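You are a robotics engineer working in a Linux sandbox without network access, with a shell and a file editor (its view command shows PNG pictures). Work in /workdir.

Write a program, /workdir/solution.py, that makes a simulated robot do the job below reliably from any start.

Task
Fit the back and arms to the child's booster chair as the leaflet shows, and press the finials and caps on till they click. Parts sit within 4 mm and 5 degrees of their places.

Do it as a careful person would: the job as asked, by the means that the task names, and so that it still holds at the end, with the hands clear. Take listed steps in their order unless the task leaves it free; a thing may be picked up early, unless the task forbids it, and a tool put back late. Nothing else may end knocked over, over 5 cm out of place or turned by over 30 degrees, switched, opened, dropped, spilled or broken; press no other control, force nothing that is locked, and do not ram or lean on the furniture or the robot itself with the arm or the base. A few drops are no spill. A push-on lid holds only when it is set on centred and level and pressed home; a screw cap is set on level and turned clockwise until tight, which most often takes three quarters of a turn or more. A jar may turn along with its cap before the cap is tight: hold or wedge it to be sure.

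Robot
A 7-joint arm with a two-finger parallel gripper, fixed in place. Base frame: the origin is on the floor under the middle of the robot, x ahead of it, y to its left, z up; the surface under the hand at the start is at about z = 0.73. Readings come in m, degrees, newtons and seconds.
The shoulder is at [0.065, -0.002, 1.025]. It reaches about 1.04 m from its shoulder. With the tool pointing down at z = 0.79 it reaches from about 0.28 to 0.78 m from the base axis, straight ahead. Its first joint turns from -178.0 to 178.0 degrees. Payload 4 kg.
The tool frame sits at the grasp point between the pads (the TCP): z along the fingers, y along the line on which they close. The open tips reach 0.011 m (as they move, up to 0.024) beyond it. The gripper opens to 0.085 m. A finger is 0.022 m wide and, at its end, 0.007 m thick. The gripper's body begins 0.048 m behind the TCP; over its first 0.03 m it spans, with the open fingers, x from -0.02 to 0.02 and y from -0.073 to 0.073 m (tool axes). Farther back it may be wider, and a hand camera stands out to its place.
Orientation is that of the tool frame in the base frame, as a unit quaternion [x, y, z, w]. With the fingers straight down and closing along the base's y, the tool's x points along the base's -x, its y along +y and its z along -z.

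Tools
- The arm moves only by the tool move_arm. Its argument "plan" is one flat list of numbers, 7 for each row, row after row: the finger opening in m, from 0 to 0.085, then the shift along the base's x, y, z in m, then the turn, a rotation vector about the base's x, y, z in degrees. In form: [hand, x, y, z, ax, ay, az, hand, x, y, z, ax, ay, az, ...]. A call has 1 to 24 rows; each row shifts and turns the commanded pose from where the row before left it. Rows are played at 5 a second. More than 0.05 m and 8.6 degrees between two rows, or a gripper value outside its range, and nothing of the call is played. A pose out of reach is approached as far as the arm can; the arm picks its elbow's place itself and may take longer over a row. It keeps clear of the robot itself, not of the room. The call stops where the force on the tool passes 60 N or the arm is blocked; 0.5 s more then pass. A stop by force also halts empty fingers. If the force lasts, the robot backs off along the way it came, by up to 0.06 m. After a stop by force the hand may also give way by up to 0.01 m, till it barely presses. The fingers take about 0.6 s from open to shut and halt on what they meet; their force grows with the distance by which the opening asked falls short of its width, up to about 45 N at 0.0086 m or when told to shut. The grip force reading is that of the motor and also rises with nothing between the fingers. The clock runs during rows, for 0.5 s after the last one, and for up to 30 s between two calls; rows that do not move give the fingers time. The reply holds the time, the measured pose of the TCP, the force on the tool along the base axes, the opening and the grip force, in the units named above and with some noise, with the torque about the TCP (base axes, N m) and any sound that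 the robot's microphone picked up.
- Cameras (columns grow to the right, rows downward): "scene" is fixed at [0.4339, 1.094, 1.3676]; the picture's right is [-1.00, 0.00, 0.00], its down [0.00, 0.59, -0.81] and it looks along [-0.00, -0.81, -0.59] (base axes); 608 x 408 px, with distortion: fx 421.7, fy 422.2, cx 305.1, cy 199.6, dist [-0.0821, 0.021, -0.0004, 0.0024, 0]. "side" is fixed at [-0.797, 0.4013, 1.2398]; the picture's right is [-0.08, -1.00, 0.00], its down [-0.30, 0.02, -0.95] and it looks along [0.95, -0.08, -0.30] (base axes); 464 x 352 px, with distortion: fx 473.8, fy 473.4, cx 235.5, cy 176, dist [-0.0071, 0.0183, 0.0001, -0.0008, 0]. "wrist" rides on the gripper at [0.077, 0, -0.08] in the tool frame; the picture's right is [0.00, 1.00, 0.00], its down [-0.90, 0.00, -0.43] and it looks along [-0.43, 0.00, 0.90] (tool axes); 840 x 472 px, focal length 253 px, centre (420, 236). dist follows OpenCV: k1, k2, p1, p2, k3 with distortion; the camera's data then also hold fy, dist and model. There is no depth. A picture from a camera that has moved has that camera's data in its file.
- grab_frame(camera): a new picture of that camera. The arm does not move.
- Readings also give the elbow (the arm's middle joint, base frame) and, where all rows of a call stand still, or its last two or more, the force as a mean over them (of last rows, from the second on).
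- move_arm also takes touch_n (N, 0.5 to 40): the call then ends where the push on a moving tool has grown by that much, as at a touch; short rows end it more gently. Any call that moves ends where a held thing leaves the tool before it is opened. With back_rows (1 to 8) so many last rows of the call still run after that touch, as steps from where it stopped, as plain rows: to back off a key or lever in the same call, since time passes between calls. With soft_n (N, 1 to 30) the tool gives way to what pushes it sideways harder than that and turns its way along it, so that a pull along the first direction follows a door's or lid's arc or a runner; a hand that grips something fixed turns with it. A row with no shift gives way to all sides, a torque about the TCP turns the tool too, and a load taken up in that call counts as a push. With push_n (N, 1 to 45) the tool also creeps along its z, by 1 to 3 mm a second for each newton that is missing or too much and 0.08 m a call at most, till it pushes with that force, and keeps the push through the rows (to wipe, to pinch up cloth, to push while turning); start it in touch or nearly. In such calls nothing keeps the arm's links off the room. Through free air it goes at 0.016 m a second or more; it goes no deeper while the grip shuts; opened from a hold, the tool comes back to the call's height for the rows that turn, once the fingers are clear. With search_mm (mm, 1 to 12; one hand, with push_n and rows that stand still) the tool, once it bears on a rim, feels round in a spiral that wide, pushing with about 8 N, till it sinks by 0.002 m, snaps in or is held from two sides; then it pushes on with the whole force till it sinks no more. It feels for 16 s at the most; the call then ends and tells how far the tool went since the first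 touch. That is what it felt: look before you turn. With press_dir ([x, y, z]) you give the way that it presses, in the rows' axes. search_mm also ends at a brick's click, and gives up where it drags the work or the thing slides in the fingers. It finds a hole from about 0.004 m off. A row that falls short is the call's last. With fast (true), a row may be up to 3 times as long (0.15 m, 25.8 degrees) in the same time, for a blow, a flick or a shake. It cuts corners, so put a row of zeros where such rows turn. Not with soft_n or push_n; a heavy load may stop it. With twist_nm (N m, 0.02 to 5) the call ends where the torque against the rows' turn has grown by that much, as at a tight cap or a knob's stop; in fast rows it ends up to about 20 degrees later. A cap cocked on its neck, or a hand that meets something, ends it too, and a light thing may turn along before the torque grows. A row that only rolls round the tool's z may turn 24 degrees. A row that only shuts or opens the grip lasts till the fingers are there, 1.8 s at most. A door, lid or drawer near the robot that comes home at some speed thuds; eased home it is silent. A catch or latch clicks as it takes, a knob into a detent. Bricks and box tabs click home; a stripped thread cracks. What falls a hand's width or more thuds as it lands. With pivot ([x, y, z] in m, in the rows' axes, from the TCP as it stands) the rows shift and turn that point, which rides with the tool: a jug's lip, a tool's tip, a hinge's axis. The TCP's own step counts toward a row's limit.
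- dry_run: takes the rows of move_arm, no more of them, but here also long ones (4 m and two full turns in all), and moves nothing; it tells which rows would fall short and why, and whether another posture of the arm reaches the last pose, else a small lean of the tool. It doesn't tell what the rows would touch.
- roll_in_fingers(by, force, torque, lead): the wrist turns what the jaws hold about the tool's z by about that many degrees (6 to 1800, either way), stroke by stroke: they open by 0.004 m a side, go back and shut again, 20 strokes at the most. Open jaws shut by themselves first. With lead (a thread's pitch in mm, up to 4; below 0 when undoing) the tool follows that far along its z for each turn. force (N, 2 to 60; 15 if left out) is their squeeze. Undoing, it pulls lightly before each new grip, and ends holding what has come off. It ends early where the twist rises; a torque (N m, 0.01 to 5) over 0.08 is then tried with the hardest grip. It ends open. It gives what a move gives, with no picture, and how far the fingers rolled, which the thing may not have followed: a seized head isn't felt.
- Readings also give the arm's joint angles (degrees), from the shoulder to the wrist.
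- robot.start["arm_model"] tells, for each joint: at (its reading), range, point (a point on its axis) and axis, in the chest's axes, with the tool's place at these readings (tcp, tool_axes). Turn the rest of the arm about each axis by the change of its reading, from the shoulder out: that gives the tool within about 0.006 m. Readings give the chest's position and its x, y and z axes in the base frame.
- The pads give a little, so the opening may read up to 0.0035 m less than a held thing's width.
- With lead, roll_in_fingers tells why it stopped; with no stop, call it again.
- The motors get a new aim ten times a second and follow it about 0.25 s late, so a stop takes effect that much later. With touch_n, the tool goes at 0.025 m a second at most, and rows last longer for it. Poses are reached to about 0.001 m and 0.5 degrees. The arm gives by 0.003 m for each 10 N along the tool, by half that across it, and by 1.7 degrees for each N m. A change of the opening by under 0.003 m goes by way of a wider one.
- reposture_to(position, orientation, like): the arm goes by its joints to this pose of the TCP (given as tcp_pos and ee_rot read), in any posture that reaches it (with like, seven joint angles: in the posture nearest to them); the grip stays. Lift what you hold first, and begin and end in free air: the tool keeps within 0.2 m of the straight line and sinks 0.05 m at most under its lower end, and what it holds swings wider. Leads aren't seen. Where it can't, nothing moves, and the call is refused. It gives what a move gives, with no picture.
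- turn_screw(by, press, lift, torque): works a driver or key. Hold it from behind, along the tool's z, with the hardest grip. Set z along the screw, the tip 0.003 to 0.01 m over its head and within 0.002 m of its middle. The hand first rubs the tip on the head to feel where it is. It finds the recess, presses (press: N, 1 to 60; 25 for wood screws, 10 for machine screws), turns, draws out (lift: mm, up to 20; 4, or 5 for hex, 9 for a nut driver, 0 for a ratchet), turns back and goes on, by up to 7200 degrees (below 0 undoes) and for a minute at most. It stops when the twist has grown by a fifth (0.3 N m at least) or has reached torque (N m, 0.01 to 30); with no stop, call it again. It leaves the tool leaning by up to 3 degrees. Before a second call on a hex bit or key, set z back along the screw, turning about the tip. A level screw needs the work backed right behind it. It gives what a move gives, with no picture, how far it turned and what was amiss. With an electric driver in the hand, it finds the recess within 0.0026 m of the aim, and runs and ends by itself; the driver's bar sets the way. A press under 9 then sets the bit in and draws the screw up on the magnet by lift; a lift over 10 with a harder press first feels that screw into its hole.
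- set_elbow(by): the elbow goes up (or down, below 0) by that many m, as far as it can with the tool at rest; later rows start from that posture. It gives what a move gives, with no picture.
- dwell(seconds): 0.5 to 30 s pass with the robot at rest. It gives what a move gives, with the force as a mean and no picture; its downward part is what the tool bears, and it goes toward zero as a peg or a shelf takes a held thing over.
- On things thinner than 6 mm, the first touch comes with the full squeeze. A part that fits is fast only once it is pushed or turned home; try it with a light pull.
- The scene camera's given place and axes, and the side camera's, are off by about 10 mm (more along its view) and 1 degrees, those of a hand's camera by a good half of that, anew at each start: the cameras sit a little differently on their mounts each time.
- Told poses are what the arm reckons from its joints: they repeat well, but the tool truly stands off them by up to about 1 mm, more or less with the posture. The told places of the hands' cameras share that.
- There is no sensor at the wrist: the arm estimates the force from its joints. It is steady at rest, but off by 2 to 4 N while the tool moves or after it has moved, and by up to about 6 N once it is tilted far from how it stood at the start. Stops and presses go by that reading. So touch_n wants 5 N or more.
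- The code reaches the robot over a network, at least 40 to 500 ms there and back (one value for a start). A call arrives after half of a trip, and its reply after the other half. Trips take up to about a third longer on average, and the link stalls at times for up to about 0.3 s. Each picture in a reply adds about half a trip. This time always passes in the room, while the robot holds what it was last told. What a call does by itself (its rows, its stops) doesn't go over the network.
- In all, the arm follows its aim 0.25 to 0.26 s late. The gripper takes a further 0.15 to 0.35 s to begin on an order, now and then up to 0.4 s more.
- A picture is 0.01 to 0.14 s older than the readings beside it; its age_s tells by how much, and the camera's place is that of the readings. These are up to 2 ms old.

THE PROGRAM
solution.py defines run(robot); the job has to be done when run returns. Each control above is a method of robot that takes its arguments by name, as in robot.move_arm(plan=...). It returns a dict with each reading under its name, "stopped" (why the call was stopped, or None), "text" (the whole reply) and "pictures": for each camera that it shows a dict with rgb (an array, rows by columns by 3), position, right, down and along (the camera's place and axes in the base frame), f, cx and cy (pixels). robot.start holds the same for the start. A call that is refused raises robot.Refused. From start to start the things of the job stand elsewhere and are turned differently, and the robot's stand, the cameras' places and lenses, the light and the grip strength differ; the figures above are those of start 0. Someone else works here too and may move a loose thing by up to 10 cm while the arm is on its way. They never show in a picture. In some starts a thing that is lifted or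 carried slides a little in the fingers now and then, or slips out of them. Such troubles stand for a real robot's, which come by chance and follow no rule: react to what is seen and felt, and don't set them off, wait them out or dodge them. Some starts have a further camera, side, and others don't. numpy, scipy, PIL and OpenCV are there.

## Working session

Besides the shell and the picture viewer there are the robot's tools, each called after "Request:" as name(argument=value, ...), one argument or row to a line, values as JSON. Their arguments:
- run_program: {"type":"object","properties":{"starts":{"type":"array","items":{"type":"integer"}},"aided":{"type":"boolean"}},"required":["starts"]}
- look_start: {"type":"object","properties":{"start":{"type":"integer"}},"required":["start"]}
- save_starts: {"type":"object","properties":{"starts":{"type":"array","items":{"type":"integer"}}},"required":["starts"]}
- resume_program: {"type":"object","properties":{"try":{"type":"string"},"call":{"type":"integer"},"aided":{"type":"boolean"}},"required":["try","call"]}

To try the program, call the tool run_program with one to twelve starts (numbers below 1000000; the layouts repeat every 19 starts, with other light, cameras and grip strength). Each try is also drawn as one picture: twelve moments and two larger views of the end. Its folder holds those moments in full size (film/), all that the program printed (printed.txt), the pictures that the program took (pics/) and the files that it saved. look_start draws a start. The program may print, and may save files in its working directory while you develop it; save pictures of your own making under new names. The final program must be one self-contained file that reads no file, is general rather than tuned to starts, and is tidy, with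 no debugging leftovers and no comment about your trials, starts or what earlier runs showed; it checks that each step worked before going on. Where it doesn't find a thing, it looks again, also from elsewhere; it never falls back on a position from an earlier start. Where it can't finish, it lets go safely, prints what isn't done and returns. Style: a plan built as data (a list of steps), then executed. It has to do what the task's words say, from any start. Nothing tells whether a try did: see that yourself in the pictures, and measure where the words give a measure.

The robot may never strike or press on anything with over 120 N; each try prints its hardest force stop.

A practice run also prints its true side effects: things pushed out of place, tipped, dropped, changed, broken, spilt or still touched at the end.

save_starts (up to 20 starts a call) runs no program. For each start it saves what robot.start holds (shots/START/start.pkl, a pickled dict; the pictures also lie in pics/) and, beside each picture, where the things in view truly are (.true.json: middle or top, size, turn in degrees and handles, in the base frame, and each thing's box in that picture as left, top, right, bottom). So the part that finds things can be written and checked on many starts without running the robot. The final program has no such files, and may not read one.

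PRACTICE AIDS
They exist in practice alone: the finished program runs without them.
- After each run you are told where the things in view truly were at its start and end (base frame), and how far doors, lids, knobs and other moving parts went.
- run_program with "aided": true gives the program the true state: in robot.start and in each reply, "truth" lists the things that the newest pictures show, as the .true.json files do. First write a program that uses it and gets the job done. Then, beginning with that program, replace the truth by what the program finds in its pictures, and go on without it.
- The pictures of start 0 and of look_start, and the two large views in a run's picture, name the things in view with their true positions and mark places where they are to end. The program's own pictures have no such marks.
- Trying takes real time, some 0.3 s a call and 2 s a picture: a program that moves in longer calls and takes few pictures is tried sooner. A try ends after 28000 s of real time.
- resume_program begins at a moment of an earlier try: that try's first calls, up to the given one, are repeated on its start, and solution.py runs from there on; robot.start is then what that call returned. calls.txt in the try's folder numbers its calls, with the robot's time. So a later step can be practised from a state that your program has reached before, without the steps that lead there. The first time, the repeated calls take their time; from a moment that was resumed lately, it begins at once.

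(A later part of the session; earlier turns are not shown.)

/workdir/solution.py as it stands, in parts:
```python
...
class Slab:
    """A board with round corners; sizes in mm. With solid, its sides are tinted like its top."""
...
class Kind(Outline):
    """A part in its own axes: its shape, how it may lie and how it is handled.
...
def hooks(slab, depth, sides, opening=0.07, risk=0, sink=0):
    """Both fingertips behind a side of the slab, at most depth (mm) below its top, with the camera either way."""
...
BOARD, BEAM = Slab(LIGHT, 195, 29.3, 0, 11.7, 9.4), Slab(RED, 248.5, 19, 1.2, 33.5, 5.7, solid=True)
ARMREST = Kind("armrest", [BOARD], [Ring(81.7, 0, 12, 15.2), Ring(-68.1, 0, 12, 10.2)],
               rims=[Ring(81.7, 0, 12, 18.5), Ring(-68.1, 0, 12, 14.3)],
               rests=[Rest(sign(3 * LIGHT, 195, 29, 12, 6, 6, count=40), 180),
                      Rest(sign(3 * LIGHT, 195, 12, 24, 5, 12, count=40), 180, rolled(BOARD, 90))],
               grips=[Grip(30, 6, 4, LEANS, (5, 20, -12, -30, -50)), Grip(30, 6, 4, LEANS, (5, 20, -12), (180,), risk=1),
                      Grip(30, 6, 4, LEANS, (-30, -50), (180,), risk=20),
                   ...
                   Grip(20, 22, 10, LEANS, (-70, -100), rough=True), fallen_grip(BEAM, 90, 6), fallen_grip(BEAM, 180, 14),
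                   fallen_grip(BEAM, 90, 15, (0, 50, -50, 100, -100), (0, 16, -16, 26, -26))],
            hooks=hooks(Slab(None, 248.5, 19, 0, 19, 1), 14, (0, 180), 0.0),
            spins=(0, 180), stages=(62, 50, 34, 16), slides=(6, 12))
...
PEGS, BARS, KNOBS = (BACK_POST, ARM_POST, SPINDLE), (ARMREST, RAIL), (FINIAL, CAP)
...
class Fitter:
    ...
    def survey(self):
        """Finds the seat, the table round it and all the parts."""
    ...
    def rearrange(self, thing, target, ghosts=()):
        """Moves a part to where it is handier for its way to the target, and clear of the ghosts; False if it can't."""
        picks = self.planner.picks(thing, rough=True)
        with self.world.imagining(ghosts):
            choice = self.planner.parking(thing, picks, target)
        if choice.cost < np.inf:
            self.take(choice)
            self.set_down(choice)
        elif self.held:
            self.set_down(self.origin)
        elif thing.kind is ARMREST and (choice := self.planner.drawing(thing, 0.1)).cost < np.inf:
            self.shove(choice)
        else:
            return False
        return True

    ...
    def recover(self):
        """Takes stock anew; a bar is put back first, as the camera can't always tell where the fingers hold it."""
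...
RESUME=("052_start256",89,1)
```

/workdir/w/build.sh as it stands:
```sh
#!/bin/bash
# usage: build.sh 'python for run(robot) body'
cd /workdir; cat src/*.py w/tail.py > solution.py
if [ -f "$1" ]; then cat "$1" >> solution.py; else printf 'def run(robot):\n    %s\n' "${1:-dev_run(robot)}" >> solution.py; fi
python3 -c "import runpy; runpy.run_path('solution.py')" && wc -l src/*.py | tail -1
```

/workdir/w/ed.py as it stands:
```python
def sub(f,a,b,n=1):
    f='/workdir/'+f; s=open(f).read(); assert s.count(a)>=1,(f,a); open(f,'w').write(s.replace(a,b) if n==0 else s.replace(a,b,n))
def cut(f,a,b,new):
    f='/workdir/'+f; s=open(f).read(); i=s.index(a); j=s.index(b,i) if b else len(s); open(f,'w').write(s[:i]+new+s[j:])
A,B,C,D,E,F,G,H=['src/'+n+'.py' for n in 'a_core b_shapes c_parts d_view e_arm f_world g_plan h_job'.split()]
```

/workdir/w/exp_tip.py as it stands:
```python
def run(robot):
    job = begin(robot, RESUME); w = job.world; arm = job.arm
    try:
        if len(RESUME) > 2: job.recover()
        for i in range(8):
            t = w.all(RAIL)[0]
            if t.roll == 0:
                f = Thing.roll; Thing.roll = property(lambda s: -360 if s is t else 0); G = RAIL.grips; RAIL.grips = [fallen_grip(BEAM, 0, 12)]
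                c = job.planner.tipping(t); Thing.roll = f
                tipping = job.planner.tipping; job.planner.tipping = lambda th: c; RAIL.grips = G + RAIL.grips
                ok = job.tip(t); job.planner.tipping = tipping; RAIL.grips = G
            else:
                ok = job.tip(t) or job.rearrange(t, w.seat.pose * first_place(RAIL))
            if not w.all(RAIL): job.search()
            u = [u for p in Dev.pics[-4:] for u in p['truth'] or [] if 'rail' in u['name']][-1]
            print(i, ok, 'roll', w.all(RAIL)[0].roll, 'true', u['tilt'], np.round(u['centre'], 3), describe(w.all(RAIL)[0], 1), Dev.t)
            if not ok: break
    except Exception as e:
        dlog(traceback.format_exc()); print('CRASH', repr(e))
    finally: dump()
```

```bash
cd /workdir/w && python3 - <<'EOF'
from ed import *
sub(C, "(0, 16, -16, 26, -26))],", "(0, 12, -12, 20, -20))],")
sub(C, "hooks=hooks(Slab(None, 248.5, 19, 0, 19, 1), 14, (0, 180), 0.0),", "hooks=hooks(FALLEN_BEAM, 14, (90, 270)) + hooks(FALLEN_BEAM, 14, (0, 180), 0.0),")
sub(C, "ARMREST = Kind(", "FALLEN_BEAM = Slab(None, 248.5, 34, 0, 19, 1)\nARMREST = Kind(")
sub(H, "elif thing.kind is ARMREST and (choice", "elif thing.kind in BARS and (choice")
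sub('w/exp_tip.py', "if len(RESUME) > 2: job.recover()", "job.recover() if RESUME else job.survey()")
EOF
cd ..; w/build.sh w/exp_tip.py && echo 'RESUME=None' >> solution.py
```

```text
  2262 total
```

Request:
run_program(
  starts=[263,264],
  aided=true,
)

```text
start 263: the program ran to its end; ended at 629 s after 246 calls; force stops 0; side effects: none; picture: runs/061_start263/film.png
truly, at the start (base frame, m): booster chair seat middle [0.506, 0.364, 0.759], turned -47.0 degrees; chair back post middle [0.725, 0.26, 0.844], turned -43.0 degrees; chair back post middle [0.69, 0.292, 0.844], turned -43.0 degrees; chair arm post middle [0.589, 0.113, 0.795], turned -43.0 degrees; chair arm post middle [0.553, 0.146, 0.795], turned -43.0 degrees; chair spindle middle [0.691, 0.223, 0.826], turned -43.0 degrees; chair spindle middle [0.656, 0.256, 0.826], turned -43.0 degrees; chair spindle middle [0.657, 0.186, 0.826], turned -43.0 degrees; chair spindle middle [0.621, 0.219, 0.826], turned -43.0 degrees; chair spindle middle [0.623, 0.15, 0.826], turned -43.0 degrees; chair armrest middle [0.528, 0.698, 0.736], turned -46.0 degrees; chair armrest middle [0.641, 0.537, 0.736], turned -148.0 degrees; red crest rail middle [0.711, 0.119, 0.747], turned -138.0 degrees; red chair finial middle [0.301, 0.508, 0.741], turned -84.0 degrees; red chair finial middle [0.363, 0.289, 0.741], turned -1.0 degrees; dark armrest cap middle [0.468, 0.153, 0.738], turned -90.0 degrees
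truly, at the end (base frame, m): booster chair seat middle [0.506, 0.364, 0.759], turned -47.0 degrees; chair back post middle [0.725, 0.26, 0.844], turned -43.0 degrees; chair back post middle [0.69, 0.292, 0.844], turned -43.0 degrees; chair arm post middle [0.589, 0.113, 0.795], turned -43.0 degrees; chair arm post middle [0.553, 0.146, 0.795], turned -43.0 degrees; chair spindle middle [0.691, 0.223, 0.826], turned -43.0 degrees; chair spindle middle [0.656, 0.256, 0.826], turned -43.0 degrees; chair spindle middle [0.657, 0.186, 0.826], turned -43.0 degrees; chair spindle middle [0.621, 0.219, 0.826], turned -43.0 degrees; chair spindle middle [0.623, 0.15, 0.826], turned -43.0 degrees; chair armrest middle [0.528, 0.698, 0.736], turned -46.0 degrees; chair armrest middle [0.641, 0.537, 0.736], turned -148.0 degrees; red crest rail middle [0.143, 0.64, 0.747], turned -69.0 degrees; red chair finial middle [0.301, 0.508, 0.741], turned -84.0 degrees; red chair finial middle [0.363, 0.289, 0.741], turned -1.0 degrees; dark armrest cap middle [0.468, 0.153, 0.738], turned -90.0 degrees
0 True roll 90 true 90 [0.183 0.622 0.74 ] e1 t90 113.9
1 True roll 0 true 0 [0.134 0.636 0.747] e2 t0 184.8
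2 True roll 90 true 90 [0.174 0.614 0.74 ] e1 t90 262.3
3 True roll 0 true 0 [0.092 0.658 0.747] e1 t0 332.4
4 True roll 90 true 90 [0.149 0.608 0.74 ] e1 t90 409.5
5 True roll 0 true 0 [0.138 0.625 0.747] e1 t0 484.0
6 True roll 90 true 90 [0.171 0.614 0.74 ] e2 t90 557.6
7 True roll 0 true 0 [0.143 0.64  0.747] e1 t0 629.0

start 264: the program ran to its end; ended at 137 s after 52 calls; force stops 0; side effects: none; picture: runs/061_start264/film.png
truly, at the start (base frame, m): booster chair seat middle [0.687, 0.089, 0.759], turned -171.0 degrees; chair back post middle [0.716, -0.145, 0.844], turned -89.0 degrees; chair back post middle [0.715, -0.097, 0.844], turned -89.0 degrees; chair arm post middle [0.516, -0.149, 0.795], turned -89.0 degrees; chair arm post middle [0.515, -0.101, 0.795], turned -89.0 degrees; chair spindle middle [0.666, -0.146, 0.826], turned -89.0 degrees; chair spindle middle [0.665, -0.098, 0.826], turned -89.0 degrees; chair spindle middle [0.616, -0.147, 0.826], turned -89.0 degrees; chair spindle middle [0.615, -0.099, 0.826], turned -89.0 degrees; chair spindle middle [0.566, -0.148, 0.826], turned -89.0 degrees; chair armrest middle [0.62, 0.267, 0.736], turned -96.0 degrees; chair armrest middle [0.717, 0.348, 0.736], turned 80.0 degrees; red crest rail middle [0.582, -0.227, 0.747], turned 2.0 degrees; red chair finial middle [0.557, 0.388, 0.741], turned -176.0 degrees; red chair finial middle [0.469, 0.067, 0.741], turned 132.0 degrees; dark armrest cap middle [0.392, 0.105, 0.738], turned -171.0 degrees
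truly, at the end (base frame, m): booster chair seat middle [0.687, 0.089, 0.759], turned -171.0 degrees; chair back post middle [0.716, -0.145, 0.844], turned -89.0 degrees; chair back post middle [0.715, -0.097, 0.844], turned -89.0 degrees; chair arm post middle [0.516, -0.149, 0.795], turned -89.0 degrees; chair arm post middle [0.515, -0.101, 0.795], turned -89.0 degrees; chair spindle middle [0.666, -0.146, 0.826], turned -89.0 degrees; chair spindle middle [0.665, -0.098, 0.826], turned -89.0 degrees; chair spindle middle [0.616, -0.147, 0.826], turned -89.0 degrees; chair spindle middle [0.615, -0.099, 0.826], turned -89.0 degrees; chair spindle middle [0.566, -0.148, 0.826], turned -89.0 degrees; chair armrest middle [0.62, 0.267, 0.736], turned -96.0 degrees; chair armrest middle [0.717, 0.348, 0.736], turned 80.0 degrees; red crest rail middle [0.557, 0.471, 0.742], turned 81.0 degrees; red chair finial middle [0.585, 0.383, 0.741], turned -177.0 degrees; red chair finial middle [0.469, 0.067, 0.741], turned 132.0 degrees; dark armrest cap middle [0.392, 0.105, 0.738], turned -171.0 degrees
0 True roll 90 true 90 [0.488 0.483 0.74 ] e1 t90 99.9
CRASH NoWay('there is no clear way')
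```

```bash
cd /workdir && grep -a -A22 "== tip" runs/061_start264/dev.txt | tail -24 | cut -c1-210; grep -a -A14 "== tip" runs/061_start263/dev.txt | sed -n '17,31p' | cut -c1-170
```

```text
--
[ 44  99.9] == tip (state 4) crest rail
[ 44  99.9] == take (state 5) cost 10.5 crest rail 2 None
[ 45 123.5]   set_ 0 {'by': 0.15} [0.5584 0.8217] [ 43 -83   0   0] F [-0.4, -0.9, 0.2] T [0.28, 0.17, 0.14] gap 0.0 elb 33 out of reach, approached as far as the arm can: row 1
[ 46 127.6]   move 16  [0.6454 0.8193] [49 31  0  2] F [-1.3, -0.8, -2.1] T [0.18, -0.22, -0.02] gap 47.6 elb -42
[ 47 127.6] PIC 17 wrist
[ 47 127.6]     fit crest rail 1 sup 0.44 ends 0.18 n 138 [ 0.9  0.   0.2 -0.   0.  -0. ] lean 92.0
[ 47 127.6]     fit crest rail 1 sup 0.44 ends 0.18 n 138 [ 0.1  0.  -0.  -0.   0.  -0. ] lean 92.0
[ 48 129.3]   move 1  [0.6454 0.8171] [49 31  0  2] F [-1.6, 0.8, 1.1] T [-0.16, -0.11, 0.05] gap 47.6 elb -42
[ 49 132.4]   move 11 {'touch_n': 9.0} [0.6453 0.7661] [49 31  0  2] F [-0.8, 0.3, -0.2] T [0.14, -0.06, 0.23] gap 47.6 elb -43
[ 50 132.4] PIC 18 wrist
[ 50 132.4]     fit crest rail 1 sup 0.40 ends 0.00 n 124 [ 0.  -0.  -0.1  0.  -0.   0. ] lean 92.0
[ 50 132.4]     fit crest rail 1 sup 0.39 ends 0.02 n 113 [ 2.  0.  0. -0.  0. -0.] lean 92.0
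[ 51 135.2]   move 1  [0.6453 0.7666] [49 31  0  2] F [-1.7, -0.1, -0.2] T [0.14, -0.09, 0.03] gap 34.0 elb -43
[ 52 136.6]   move 3  [0.6455 0.8068] [49 31  0  2] F [-0.4, -0.6, -1.1] T [0.16, 0.02, -0.02] gap 34.0 elb -42
[ 52 136.6] !!  tip there is no clear way
[ 52 136.6] Traceback (most recent call last):
  File "solution.py", line 2418, in run
    ok = job.tip(t) or job.rearrange(t, w.seat.pose * first_place(RAIL))
         ~~~~~~~^^^
  File "solution.py", line 2364, in g
    try: return f(self, *a, **k)
                ~^^^^^^^^^^^^^^^
  File "solution.py", line 1969, in tip
[ 50 113.9] == tip (state 4) crest rail
[ 50 113.9] == take (state 5) cost 10.5 crest rail 2 None
[ 51 138.0]   move 8  [0.6348 0.8213] [  79 -121    1   -1] F [1.0, -1.0, 0.9] T [0.14, 0.0, -0.16] gap 48.1 elb 68
[ 52 138.0] PIC 17 wrist
[ 52 138.0]     fit crest rail 1 sup 0.44 ends 0.01 n 130 [ 0.4  0.   0.6  0.   0.  -0. ] lean 90.6
[ 52 138.0]     fit crest rail 1 sup 0.44 ends 0.00 n 120 [ 0.6 -0.   0.   0.   0.  -0. ] lean 90.6
[ 53 139.2]   move 1  [0.632  0.8156] [  79 -121    0   -1] F [-0.6, -0.8, -0.5] T [0.05, -0.22, -0.06] gap 48.1 elb 70
[ 54 142.1]   move 11 {'touch_n': 9.0} [0.6322 0.7647] [  79 -121    0   -1] F [-0.4, 0.3, 1.0] T [-0.17, -0.17, 0.09] gap 48.1 elb 71
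[ 55 142.1] PIC 18 wrist
[ 55 142.1]     fit crest rail 1 sup 0.45 ends 0.04 n 119 [ 1.6 -0.  -0.4 -0.  -0.1  0. ] lean 90.6
[ 55 142.1]     fit crest rail 1 sup 0.44 ends 0.00 n 111 [-0. -0. -0.  0.  0. -0.] lean 90.6
[ 56 144.3]   move 1  [0.6324 0.7654] [  79 -121    0   -1] F [0.8, 0.4, -1.3] T [-0.14, 0.08, -0.02] gap 34.0 elb 69
[ 57 146.3]   move 3  [0.632  0.8052] [  79 -121    0   -1] F [-2.2, 0.2, -2.5] T [0.1, -0.44, -0.06] gap 34.0 elb 69
[ 58 148.2]   set_ 0 {'by': 0.15} [0.6321 0.805 ] [  79 -121    0   -1] F [0.6, -0.8, -1.3] T [-0.06, 0.05, -0.09] gap 34.0 elb 53 out of reach, approached as far as the 
[ 59 153.6]   move 24  [0.6465 0.7935] [83 28  0 51] F [-2.8, 2.4, -2.2] T [-0.61, -0.65, -0.24] gap 34.0 elb 86
```

View /workdir/runs/061_start264/film/11_137s.png

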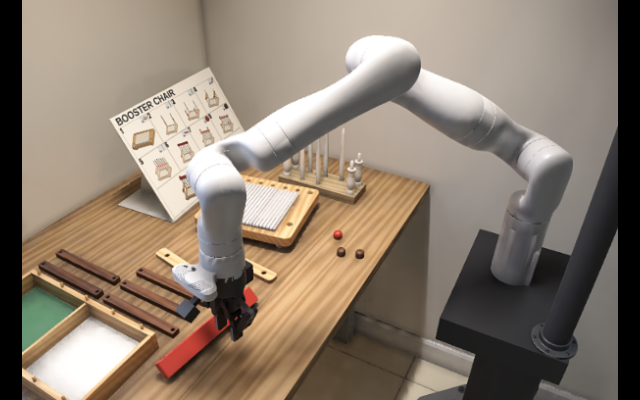

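```bash
cd /workdir && sed -n '/^def rim_edges/,/^class Lathe/p' src/b_shapes.py; sed -n '/^class Fit/,$p' src/d_view.py; sed -n '/    def match/,/^class Chart/p' src/d_view.py
```

```text
def rim_edges(points, outward, eye):
    """Normals of the planes through the eye that touch a level rim at these points."""
    normals = unit(np.cross(np.cross(UP, outward), points - eye))
    return normals * np.sign((normals * outward).sum(1, keepdims=True))


class Lathe:
class Fit:
    """The pose at which a part's outline lies on the edges in some views.

    doubt is how far the guess may be off along and about the axes of frame (m, degrees), by default
    the part's own; with mount, the camera's place on the hand is put right as well.
    support is the share of the outline that lies on edges; ends is that share of what runs across the part's x,
    and score the mean of the two."""

    def __init__(self, kind, guess, views, doubt, reach=0.006, hidden=None, floor=0.0, mount=None, frame=None, shade=0.0):
        self.pose, self.frame, self.mount = guess, frame or guess, mount
        place = self.frame.inverse() * guess
        doubt = np.r_[doubt, np.zeros(6) if mount is None else [0.006] * 3 + [0.7] * 3]
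        moved = np.r_[np.zeros(6), np.zeros(6) if mount is None else mount]
        for reach in (*np.geomspace(reach, 0.0012, 5), 0.0012):
            found = [self.rows(kind, view, reach, hidden, floor, shade) for view in views]
            rows, offset, clear, span = (np.concatenate(column) for column in zip(*found))
            crosswise = (unit(rows[:, :3]) @ place.R[:, 0]) ** 2
            rows, prior = rows * doubt, moved / np.where(doubt > 0, doubt, 1)
            step, left = np.zeros(12), offset
            for width in (1.0, 0.5, 0.3, 0.25):
                weight = clear / (1 + (left / (width * span)) ** 2) ** 2
                info = rows.T @ (rows * weight[:, None]) + np.eye(12)
                step = np.linalg.solve(info, rows.T @ (weight * offset) - prior)
                left = offset - rows @ step
            moved = moved + step * doubt
            self.frame = self.frame.nudged(step[:6] * doubt[:6])
            self.pose = self.frame * place
            if mount is not None:
                self.mount = moved[6:]
                for view in views:
                    view.pose = view.told.nudged(self.mount)
        self.count, found = len(left), clear * (abs(left) < np.maximum(0.5 * span, 1.0))
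        self.support = found.sum() / max(self.count, 20)
        self.ends = found @ crosswise / (crosswise.sum() + 2)
        self.score = (self.support + self.ends) / 2

    def rows(self, kind, view, *how):
        points, push, *rest = view.match(kind, self.pose, *how)
        rows = [np.hstack([push @ frame.R, np.radians(np.cross(points - frame.p, push)) @ frame.R]) * sign
                for frame, sign in ((self.frame, 1), (view.pose, -1))]
        return np.hstack(rows), *rest


class Chart:
    """What some views show on level planes, on a square grid; hidden are the balls that they cannot see through."""

    def __init__(self, views, middle, half, cell, hidden=None):
        self.views, self.cell, self.corner, self.layers = views, cell, np.asarray(middle[:2], float) - half, {}
        self.depths = [None if hidden is None else cv2.erode(view.depths(hidden), np.ones((2, 2))) for view in views]
        steps = np.arange(int(2 * half / cell) + 1) * cell
        self.xy = np.stack(np.meshgrid(steps, steps), -1) + self.corner

    def points(self, z):
        return np.dstack([self.xy, np.full(self.xy.shape[:2], z)])

    def read(self, grid, points):
        return View.sample(grid, (points[..., :2] - self.corner) / self.cell, cv2.BORDER_REPLICATE)

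    def stack(self, points):
        return np.array([view.colours(points, depths) for view, depths in zip(self.views, self.depths)], np.float32)

    def layer(self, z):
        """The median over the views; the table's colour where none shows anything."""
        key = round(z / 0.004)
        if key not in self.layers:
            stack = np.sort(self.stack(self.points(z)), axis=0)
            count = np.isfinite(stack).sum(0, keepdims=True)
            middle = sum(np.take_along_axis(stack, np.maximum(i, 0), 0)[0] for i in ((count - 1) // 2, count // 2)) / 2
            self.layers[key] = np.nan_to_num(middle)
        return self.layers[key]

    def search(self, signs, period, z, allowed=True, most=4):
        """The level poses at height z where the signs show best, as (score up to 1, pose)."""
        pad = int(max(norm(outer[:2]) for _, outer, _ in signs) / self.cell) + 2
        size, planes = len(self.xy), {}

        def shifted(point, tint, R):
            key = (round(point[2] / 0.004), *tint)
            if key not in planes:
                planes[key] = np.pad(self.layer(z + point[2]) @ tint.astype(np.float32), pad, "edge")
            x, y = pad + np.round((R @ point)[:2] / self.cell).astype(int)
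            return planes[key][y:y + size, x:x + size]

        best, yaws = np.zeros((size, size), np.float32), np.zeros((size, size))
        for yaw in np.arange(0, max(period, 1), 4.0):
            R = turn([0, 0, yaw])
            score = sum(np.clip(shifted(a, tint, R) - shifted(b, tint, R), -0.5, 1) for a, b, tint in signs) / len(signs)
            yaws[score > best] = yaw
            best = np.maximum(best, score)
        best, found = best * allowed, []
        while len(found) < most and best.max() > 0.3:
            at = np.unravel_index(cv2.GaussianBlur(best, (3, 3), 0).argmax(), best.shape)
            found.append((float(best[at]), Pose.flat(at_height(self.xy[at], z), yaws[at])))
            best[np.linalg.norm(self.xy - self.xy[at], axis=-1) < 0.02] = 0
        return found

    def climb(self, signs, pose):
        """The pose near this one, level or sloping, at which the signs of a long thing show best, as (score, pose)."""
        inner, outer, tints = map(np.array, zip(*signs))
        points, random = np.pad([inner, outer], ((0, 0), (0, 0), (0, 1))).reshape(-1, 4), np.random.default_rng(0)
        least = np.array([0.0015, 0.0006, 0.001, 0, 0.6, 0.4])
        steps = random.normal(size=(400, 6)) * least * [16, 8, 10, 0, 20, 10]
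        for _ in range(7):
            poses = pose * Pose(steps[:, :3], Rotation.from_rotvec(steps[:, 3:], degrees=True).as_matrix())
            inside, outside = np.split(self.stack(poses.carry(points)[..., :3]), 2, axis=2)
            scores = np.nan_to_num(np.tanh(dot(inside - outside, tints)), nan=0.25).mean((0, 2))
            order = np.argsort(-scores)[:20]
            best, mean = steps[order], steps[order].mean(0)
            steps = mean + random.normal(size=(150, 20)) @ (best - mean) / 4 + random.normal(size=(150, 6)) * least
        return scores[order[0]], poses[order[0]]


    def match(self, kind, pose, reach, hidden, floor, shade):
        """Looks across the outline of a part for its edges.

        Gives for each outline point in sight its place, the pixels that it moves for a step along each
        base axis, the pixels to the edge found, how clear that edge is (0 to 1) and the pixels searched."""
        points, normals, tints, pixels = self.outline(kind, pose, hidden, floor)
        across = (normals @ self.pose.R)[:, :2]
        scale = self.focal[0] / self.pose.local(points)[:, 2] / np.maximum(norm(across), 0.2)
        span, steps = np.clip(reach * scale, 2.0, 20.0), np.linspace(-1, 1, 33)
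        fall = self.fall(pixels[:, None] + unit(across)[:, None] * np.outer(span, steps)[..., None], normals, tints, shade)
        peak = (fall[:, 1:-1] >= fall[:, :-2]) & (fall[:, 1:-1] > fall[:, 2:])
        best = (np.minimum(fall[:, 1:-1], 0.25) * peak * (1 - 0.6 * steps[1:-1] ** 2)).argmax(1)
        a, b, c = (fall[np.arange(len(fall)), best + i] for i in range(3))
        offset = (steps[best + 1] + np.clip((c - a) / np.maximum(4 * b - 2 * a - 2 * c, 1e-6), -0.5, 0.5) / 16) * span
        clear = np.clip((b - 0.02) / 0.05, 0, 1) * peak[np.arange(len(fall)), best]
        return points, normals * scale[:, None], offset, clear, span


class Fit:
    """The pose at which a part's outline lies on the edges in some views.

    doubt is how far the guess may be off along and about the axes of frame (m, degrees), by default
    the part's own; with mount, the camera's place on the hand is put right as well.
    support is the share of the outline that lies on edges; ends is that share of what runs across the part's x,
    and score the mean of the two."""

    def __init__(self, kind, guess, views, doubt, reach=0.006, hidden=None, floor=0.0, mount=None, frame=None, shade=0.0):
        self.pose, self.frame, self.mount = guess, frame or guess, mount
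        place = self.frame.inverse() * guess
        doubt = np.r_[doubt, np.zeros(6) if mount is None else [0.006] * 3 + [0.7] * 3]
        moved = np.r_[np.zeros(6), np.zeros(6) if mount is None else mount]
        for reach in (*np.geomspace(reach, 0.0012, 5), 0.0012):
            found = [self.rows(kind, view, reach, hidden, floor, shade) for view in views]
            rows, offset, clear, span = (np.concatenate(column) for column in zip(*found))
            crosswise = (unit(rows[:, :3]) @ place.R[:, 0]) ** 2
            rows, prior = rows * doubt, moved / np.where(doubt > 0, doubt, 1)
            step, left = np.zeros(12), offset
            for width in (1.0, 0.5, 0.3, 0.25):
                weight = clear / (1 + (left / (width * span)) ** 2) ** 2
                info = rows.T @ (rows * weight[:, None]) + np.eye(12)
                step = np.linalg.solve(info, rows.T @ (weight * offset) - prior)
                left = offset - rows @ step
            moved = moved + step * doubt
            self.frame = self.frame.nudged(step[:6] * doubt[:6])
            self.pose = self.frame * place
            if mount is not None:
                self.mount = moved[6:]
                for view in views:
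                    view.pose = view.told.nudged(self.mount)
        self.count, found = len(left), clear * (abs(left) < np.maximum(0.5 * span, 1.0))
        self.support = found.sum() / max(self.count, 20)
        self.ends = found @ crosswise / (crosswise.sum() + 2)
        self.score = (self.support + self.ends) / 2

    def rows(self, kind, view, *how):
        points, push, *rest = view.match(kind, self.pose, *how)
        rows = [np.hstack([push @ frame.R, np.radians(np.cross(points - frame.p, push)) @ frame.R]) * sign
                for frame, sign in ((self.frame, 1), (view.pose, -1))]
        return np.hstack(rows), *rest


class Chart:
```

```bash
cd /workdir; wc -l src/*.py; cat src/a_core.py src/b_shapes.py
```

```text
   160 src/a_core.py
   236 src/b_shapes.py
   118 src/c_parts.py
   247 src/d_view.py
   165 src/e_arm.py
   445 src/f_world.py
   349 src/g_plan.py
   542 src/h_job.py
  2262 total
from collections import namedtuple
from contextlib import contextmanager, suppress
from copy import copy
from itertools import islice, product

import cv2
import numpy as np
from scipy.spatial.transform import Rotation

UP = np.array([0.0, 0.0, 1.0])
DOWN = np.diag([1.0, -1.0, -1.0])
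MM = 0.001


class Trouble(Exception):
    """A step did not work out."""


class Slipped(Trouble):
    """The part is no longer between the fingers."""


class NoWay(Trouble):
    """The hand cannot get there; it has not moved."""


# --------------------------------------------------------------------------- geometry

def heading(degrees):
    a = np.radians(degrees)
    return np.stack([np.cos(a), np.sin(a), np.zeros_like(a)], -1)


def bearing(v):
    return np.degrees(np.arctan2(v[..., 1], v[..., 0]))


def wrap(degrees):
    return (degrees + 180.0) % 360.0 - 180.0


def norm(v):
    return np.linalg.norm(v, axis=-1)


def dot(a, b):
    return (a * b).sum(-1)


def unit(v):
    return v / np.maximum(norm(v), 1e-12)[..., None]


def apart(a, b):
    """Level distance between two places."""
    return norm(a[..., :2] - b[..., :2])


def at_height(p, z):
    return np.array([p[0], p[1], z], float)


def turn(vector):
    """Rotation matrix of a rotation vector in degrees."""
    return cv2.Rodrigues(np.radians(np.asarray(vector, float)))[0]


def turn_between(a, b):
    """Rotation vector (degrees, base axes) that takes orientation a to b."""
    return Rotation.from_matrix(b @ a.T).as_rotvec(degrees=True)


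def turn_onto(a, b):
    """The least rotation that takes direction a to direction b."""
    axis = np.cross(a, b)
    return turn(unit(axis) * np.degrees(np.arctan2(norm(axis), a @ b)))


def hand(yaw, pitch=0.0, roll=0.0):
    """Fingers down, camera toward yaw; pitch swings the tips to the camera's side, roll to tool y."""
    angles = np.stack(np.broadcast_arrays(yaw, -roll, -pitch), -1)
    return Rotation.from_euler("ZXY", angles, degrees=True).as_matrix() @ DOWN


class Pose:
    """A place with an orientation, or an array of them."""

    def __init__(self, p=(0, 0, 0), R=None):
        self.p = np.array(p, float)
        self.R = np.eye(3) if R is None else np.array(R, float)

    @classmethod
    def flat(cls, p, yaw):
        return cls(p, hand(np.asarray(yaw, float)) @ DOWN)

    @property
    def yaw(self):
        return bearing(self.R[:, 0])

    @property
    def lean(self):
        return float(np.degrees(np.arccos(np.clip(self.R[2, 2], -1, 1))))

    def __call__(self, points):
        return np.asarray(points, float) @ self.R.T + self.p

    def __mul__(self, other):
        return Pose((self.R @ other.p[..., None])[..., 0] + self.p, self.R @ other.R)

    def __getitem__(self, index):
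        return Pose(self.p[index], self.R[index])

    def inverse(self):
        return Pose(-self.R.T @ self.p, self.R.T)

    def local(self, points):
        return (np.asarray(points, float) - self.p) @ self.R

    def shifted(self, d):
        return Pose(self.p + d, self.R)

    def raised(self, dz):
        return self.shifted(np.multiply.outer(dz, UP))

    def nudged(self, d):
        """Moved by d[:3] (m) and turned by d[3:] (degrees), both in its own axes."""
        return self * Pose(d[:3], turn(d[3:6]))

    def turned(self, rotation, about):
        return Pose(about + rotation @ (self.p - about), rotation @ self.R)

    def carry(self, balls):
        """Balls (x, y, z, radius) given in this frame, in the outer one."""
        centres = balls[:, :3] @ self.R.swapaxes(-1, -2) + self.p[..., None, :]
        return np.concatenate([centres, np.broadcast_to(balls[:, 3:], centres.shape[:-1] + (1,))], -1)


def gather(poses):
    return Pose([pose.p for pose in poses], [pose.R for pose in poses])


def rod(a, b, radius):
    """A row of balls from a to b."""
    count = int(np.ceil(norm(np.subtract(a, b)) / radius)) + 1
    return np.column_stack([np.linspace(a, b, count), np.full(count, radius)])


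def off_walls(walls, points):
    """How far the points are from upright walls, each given as its normal (x, y) and its distance along that."""
    return (walls[:, 2] - points[..., :2] @ walls[:, :2].T).min(-1, initial=1.0)


def behind(balls, eye, points):
    """Which of the points the balls hide from the eye."""
    to, rays = balls[:, :3] - eye, points - eye
    along = unit(rays) @ to.T
    grazing = np.sqrt(np.maximum(dot(to, to) - balls[:, 3] ** 2, 1e-9))
    return ((along > grazing) & (along < norm(rays)[..., None])).any(-1)


# --------------------------------------------------------------------------- shapes

# What sets a surface off from the table's wood, as weights of red, green and blue.
PALE, RED, LIGHT = np.array([-1.0, 0.0, 1.0]), np.array([1.0, -1.0, 0.0]), np.full(3, 0.5)
DARK, WHITE = -LIGHT, np.array([-0.8, -2.0, 2.8])


def rim_edges(points, outward, eye):
    """Normals of the planes through the eye that touch a level rim at these points."""
    normals = unit(np.cross(np.cross(UP, outward), points - eye))
    return normals * np.sign((normals * outward).sum(1, keepdims=True))


class Lathe:
    """A turned solid round z, from (height, radius) pairs in mm."""

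    def __init__(self, tint, profile):
        self.tint = tint
        self.z, self.r = np.array(profile, float).T * MM
        self.top = self.z[-1] * UP
        heights = np.linspace(self.z[0] + 0.004, self.z[-1] - 0.004, int(np.ptp(self.z) / 0.006) + 1)
        self.balls = np.array([[0, 0, z, self.radius(z + np.linspace(-3, 3, 7) * MM).max()] for z in heights])

    def radius(self, z):
        return np.interp(z, self.z, self.r)

    def distance(self, p):
        side = np.hypot(p[..., 0], p[..., 1]) - self.radius(p[..., 2])
        end = np.maximum(self.z[0] - p[..., 2], p[..., 2] - self.z[-1])
        return np.where((side > 0) & (end > 0), np.hypot(side, end), np.maximum(side, end))

    def edges(self, eye):
        """Points and normals of the outline as seen from the eye."""
        z = np.arange(self.z[0] + 0.0005, self.z[-1], 0.0025)
        r = self.radius(z)
        slope = (self.radius(z + 1e-5) - r) / 1e-5
        cosine = (r + slope * (eye[2] - z)) / max(np.hypot(eye[0], eye[1]), 1e-6)
        z, r, slope, angle = (v[abs(cosine) < 1] for v in (z, r, slope, np.degrees(np.arccos(cosine.clip(-1, 1)))))
        points, normals = [], []
        for side in (-1, 1):
            out = heading(bearing(eye) + side * angle)
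            points.append(out * r[:, None] + np.outer(z, UP))
            normals.append(unit(out - np.outer(slope, UP)))
        out = heading(np.arange(0.0, 360.0, 15.0) + bearing(eye))
        for height, radius in zip(self.z, self.r):
            points.append(out * radius + height * UP)
            normals.append(rim_edges(points[-1], out, eye))
        points, normals = np.vstack(points), np.vstack(normals)
        beside = points + 0.00025 * normals
        along = unit(beside - eye)[:, None] * (0.1 * np.linspace(-1, 1, 61) ** 3)[:, None]
        outer = self.distance(beside[:, None] + along).min(1) > 0.00015
        return points[outer], normals[outer]


class Slab:
    """A board with round corners; sizes in mm. With solid, its sides are tinted like its top."""

    def __init__(self, tint, length, width, low, high, corner, middle=(0, 0), solid=False):
        self.tint, self.solid = tint, solid
        self.half = np.array([length, width, high - low]) * MM / 2
        self.middle, self.top = np.array([*middle, (low + high) / 2]) * MM, np.array([*middle, high]) * MM
        core, points, outward = self.half[:2] - corner * MM, [], []
        for quarter, signs in enumerate([(1, 1), (-1, 1), (-1, -1), (1, -1)]):
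            a, b = np.r_[core * signs, 0], np.r_[core * (-signs[1], signs[0]), 0]
            straight = np.linspace(a, b, int(norm(a - b) / 0.004) + 2)
            points += [a] * 3 + list(straight)
            outward += list(heading(90.0 * quarter + np.r_[22, 45, 68, np.full(len(straight), 90)]))
        self.outward = np.array(outward)
        self.rim = np.array(points) + self.outward * corner * MM + self.middle
        radius = 1.2 * self.half.min()
        counts = np.maximum(np.round(self.half / radius * 1.3), 1).astype(int)
        steps = [np.linspace(-1, 1, n) * max(h - self.half.min(), 0) if h > radius else [0.0]
                 for h, n in zip(self.half, np.maximum(counts, 2))]
        grid = np.stack(np.meshgrid(*steps), -1).reshape(-1, 3) + self.middle
        self.balls = np.column_stack([grid, np.full(len(grid), radius)])

    def distance(self, p):
        out = abs(p - self.middle) - self.half
        return np.linalg.norm(np.maximum(out, 0), axis=-1) + np.minimum(out.max(-1), 0)

    def edges(self, eye):
        facing = ((eye - self.rim) * self.outward).sum(1) > 0
        above = np.sign(eye[2] - self.middle[2])
        points = self.rim + np.outer(np.where(facing & self.solid, -above, above), UP) * self.half[2]
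        return points, rim_edges(points, self.outward, eye)


class Ring:
    """A level edge such as a hole's mouth, on a face that looks up (1) or down (-1); sizes in mm.

    Only the part within span degrees of the eye's side counts."""

    def __init__(self, x, y, z, diameter, tint=DARK, span=180, face=1):
        self.middle, self.radius = np.array([x, y, z]) * MM, diameter * MM / 2
        self.tint, self.span, self.face = tint, span, face

    def edges(self, eye):
        in_sight = self.face * unit(eye - self.middle)[2] > 0.1
        out = heading(np.linspace(-1, 1, 49)[1:48 * int(in_sight):2] * self.span + bearing(eye - self.middle))
        points = self.middle + self.radius * out
        return points, rim_edges(points, out, eye)


class Foot:
    """The near side of a peg's lower end, which stands out against a dark hole."""
    tint = LIGHT

    def __init__(self, shape):
        self.shape = shape

    def edges(self, eye):
        points, normals = self.shape.edges(eye)
        keep = (points[:, 2] < 0.035) & (normals @ heading(bearing(eye)) > 0.55)
        return points[keep], normals[keep]


class Outline:
    """The edges of some shapes together, each point with its tint."""

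    def __init__(self, *pieces):
        self.pieces = [piece for piece in pieces if piece.tint is not None]

    def edges(self, eye):
        found = [(*piece.edges(eye), piece.tint) for piece in self.pieces]
        return (np.vstack([f[0] for f in found]), np.vstack([f[1] for f in found]),
                np.vstack([np.tile(f[2], (len(f[0]), 1)) for f in found]))


def sign(tint, length, width, z, inset, outset, middle=(0, 0), count=32):
    """What to search for: (inner point, outer point, tint) round an outline; sizes in mm."""
    slab = Slab(tint, length, width, z, z + 1, min(length, width) / 2 if length == width else 2, middle)
    way = np.r_[0, np.cumsum(np.linalg.norm(np.diff(slab.rim, axis=0), axis=1))]
    return [(slab.rim[i] - inset * MM * slab.outward[i], slab.rim[i] + outset * MM * slab.outward[i], tint)
            for i in np.searchsorted(way, (np.arange(count) + 0.5) / count * way[-1])]


class Rest(namedtuple("Rest", "signs period pose", defaults=[Pose()])):
    """A way to lie on a level surface, and the signs by which it is found; they look alike after a turn by period."""

    def ways(self, found):
        """The poses that a thing may have whose signs show at found."""
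        return [found.nudged([0, 0, 0, 0, 0, yaw]) * self.pose for yaw in range(0, 360, self.period or 360)]


class Kind(Outline):
    """A part in its own axes: its shape, how it may lie and how it is handled.

    marks show on it where it lies and rims in the hand; spins leave it alike; stages are the heights
    over its place at which it is lined up on its way down, slides how far it is seen to slide in the fingers (mm)."""

    def __init__(self, name, solids, marks=(), rims=(), rests=(), grips=(), hooks=(), spins=range(0, 360, 15),
                 stages=(), slides=()):
        super().__init__(*solids, *marks)
        self.name, self.solids, self.rests, self.grips, self.hooks = name, solids, rests, grips, hooks
        self.balls, self.round, self.in_hand = solids[0].balls, isinstance(solids[0], Lathe), Outline(*solids, *rims)
        self.middle, self.slides = self.balls[:, :3].mean(0), np.array(slides) * MM
        self.spins, self.stages = Pose.flat(np.zeros((len(spins), 3)), spins), np.array(stages) * MM

    def distance(self, points):
        return np.min([solid.distance(points) for solid in self.solids], axis=0)


CAMERA, CAMERA_AXES = np.array([0.077, 0.0, -0.08]), np.array([[0, 1, 0], [-0.9, 0, -0.43], [-0.43, 0, 0.9]]).T


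def fingertip(gap):
    """How far the fingertips stand beyond the TCP at this opening."""
    return float(np.interp(gap, [0.0, 0.02, 0.04, 0.06, 0.085], [0.0243, 0.0238, 0.022, 0.0185, 0.011]))


class Grip:
    """Ways to take a part where it is this wide, as the tool in the part's axes; sizes in mm.

    The pads meet it at this height and at one of the places along it, bite short of the fingertips,
    or higher where they would reach under the height named by above.
    After a rolled grasp it turns flat to the pads, which gives the hold.
    A rough grip only serves to move it elsewhere on the table; risk adds to a grip's cost.
    With fallen, the sizes are those of the part as it lies at that pose."""

    def __init__(self, width, height, bite, pitches, places=(0,), yaws=(0,), rolls=(0,), rough=False, above=-99, risk=0,
                 fallen=Pose()):
        self.width, self.opening, self.rough = width * MM, (width + 15) * MM, rough
        x, yaw, pitch, roll = (v.ravel() for v in np.meshgrid(places, yaws, pitches, rolls))
        z = np.maximum(height, above + abs(heading(pitch)) @ [bite, 11, 0])
        self.depth, points = fingertip(self.width) - bite * MM, np.column_stack([x, 0 * x, z]) * MM
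        self.grasps, self.holds = (fallen.inverse() * Pose(points - self.depth * R[..., 2], R)
                                   for R in (hand(yaw, pitch, roll), hand(yaw, pitch)))
        self.costs = (x / 50) ** 2 + rough + risk

    def narrowed(self):
        """The same with the fingers barely wider than the part, for tight places."""
        grip = copy(self)
        grip.opening = self.width + 0.007
        return grip


# A way to move a thing over the table: tool poses and directions (bearings) in its axes. The fingers push from
# behind, going lower by sink as they do, or they shut on a handle: the part that is fitted at that place.
Hook = namedtuple("Hook", "tools opening ways risk sink handle", defaults=[0, 0, None])


def hooks(slab, depth, sides, opening=0.07, risk=0, sink=0):
    """Both fingertips behind a side of the slab, at most depth (mm) below its top, with the camera either way."""
    found = []
    for side in sides:
        tools, out = [], heading(side)
        for R in [hand(side + back, pitch) for back in (0, 180) for pitch in range(-16, 45, 4)]:
            corners, slope = R[:, 0] * [[-0.011], [0.011]], R[:, 2] @ out / R[2, 2]
            near = corners[(corners @ out).argmin()]
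            lift = near[2] - corners[:, 2].min()
            if lift < 0.4 * depth * MM:
                reach = abs(out) @ slab.half + 0.008 + max(-slope, 0) * depth * MM
                place = slab.top + reach * out + (lift - depth * MM) * UP
                tools.append(Pose(place - near - fingertip(opening) * R[:, 2], R))
        found.append(Hook(gather(tools), opening, side + 180 + np.array([0, 8, -8, 16, -16]), risk, sink * MM))
    return found


def hand_balls(gap):
    """The gripper, its camera and the wrist as balls in the tool's axes."""
    tip, inner, shut = fingertip(gap), gap / 2, 1 - gap / 0.085
    balls = [rod((0, -0.016, -0.07), (0, 0.016, -0.07), 0.022), rod((0, 0, -0.108), (0, 0, -0.14), 0.041),
             rod((0, 0, -0.17), (0, 0, -0.31), 0.047), rod((0.056, -0.032, -0.15), (0.056, 0.032, -0.15), 0.02),
             [[-0.04, 0, -0.097, 0.027], [0.055, 0, -0.112, 0.012], [0.083, 0, -0.092, 0.023]]]
    for side in (-1, 1):
        knuckle = (0, side * (0.06 - 0.007 * shut), -0.088 + 0.024 * shut)
        balls += [rod((0, side * (inner + 0.021), tip - 0.049), knuckle, 0.012),
                  rod(knuckle, (0, side * 0.03, -0.085), 0.012)]
        pad, stem, root = side * (inner + np.array([0.004, 0.008, 0.011]))
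        for x in (-1, 1):
            balls += [rod((x * 0.007, pad, tip - 0.004), (x * 0.007, pad, tip - 0.02), 0.0042),
                      rod((x * 0.005, stem, tip - 0.026), (x * 0.005, stem, tip - 0.034), 0.008),
                      rod((x * 0.01, root, tip - 0.043), (x * 0.01, side * 0.013, -0.075), 0.0095)]
    return np.vstack(balls)
```

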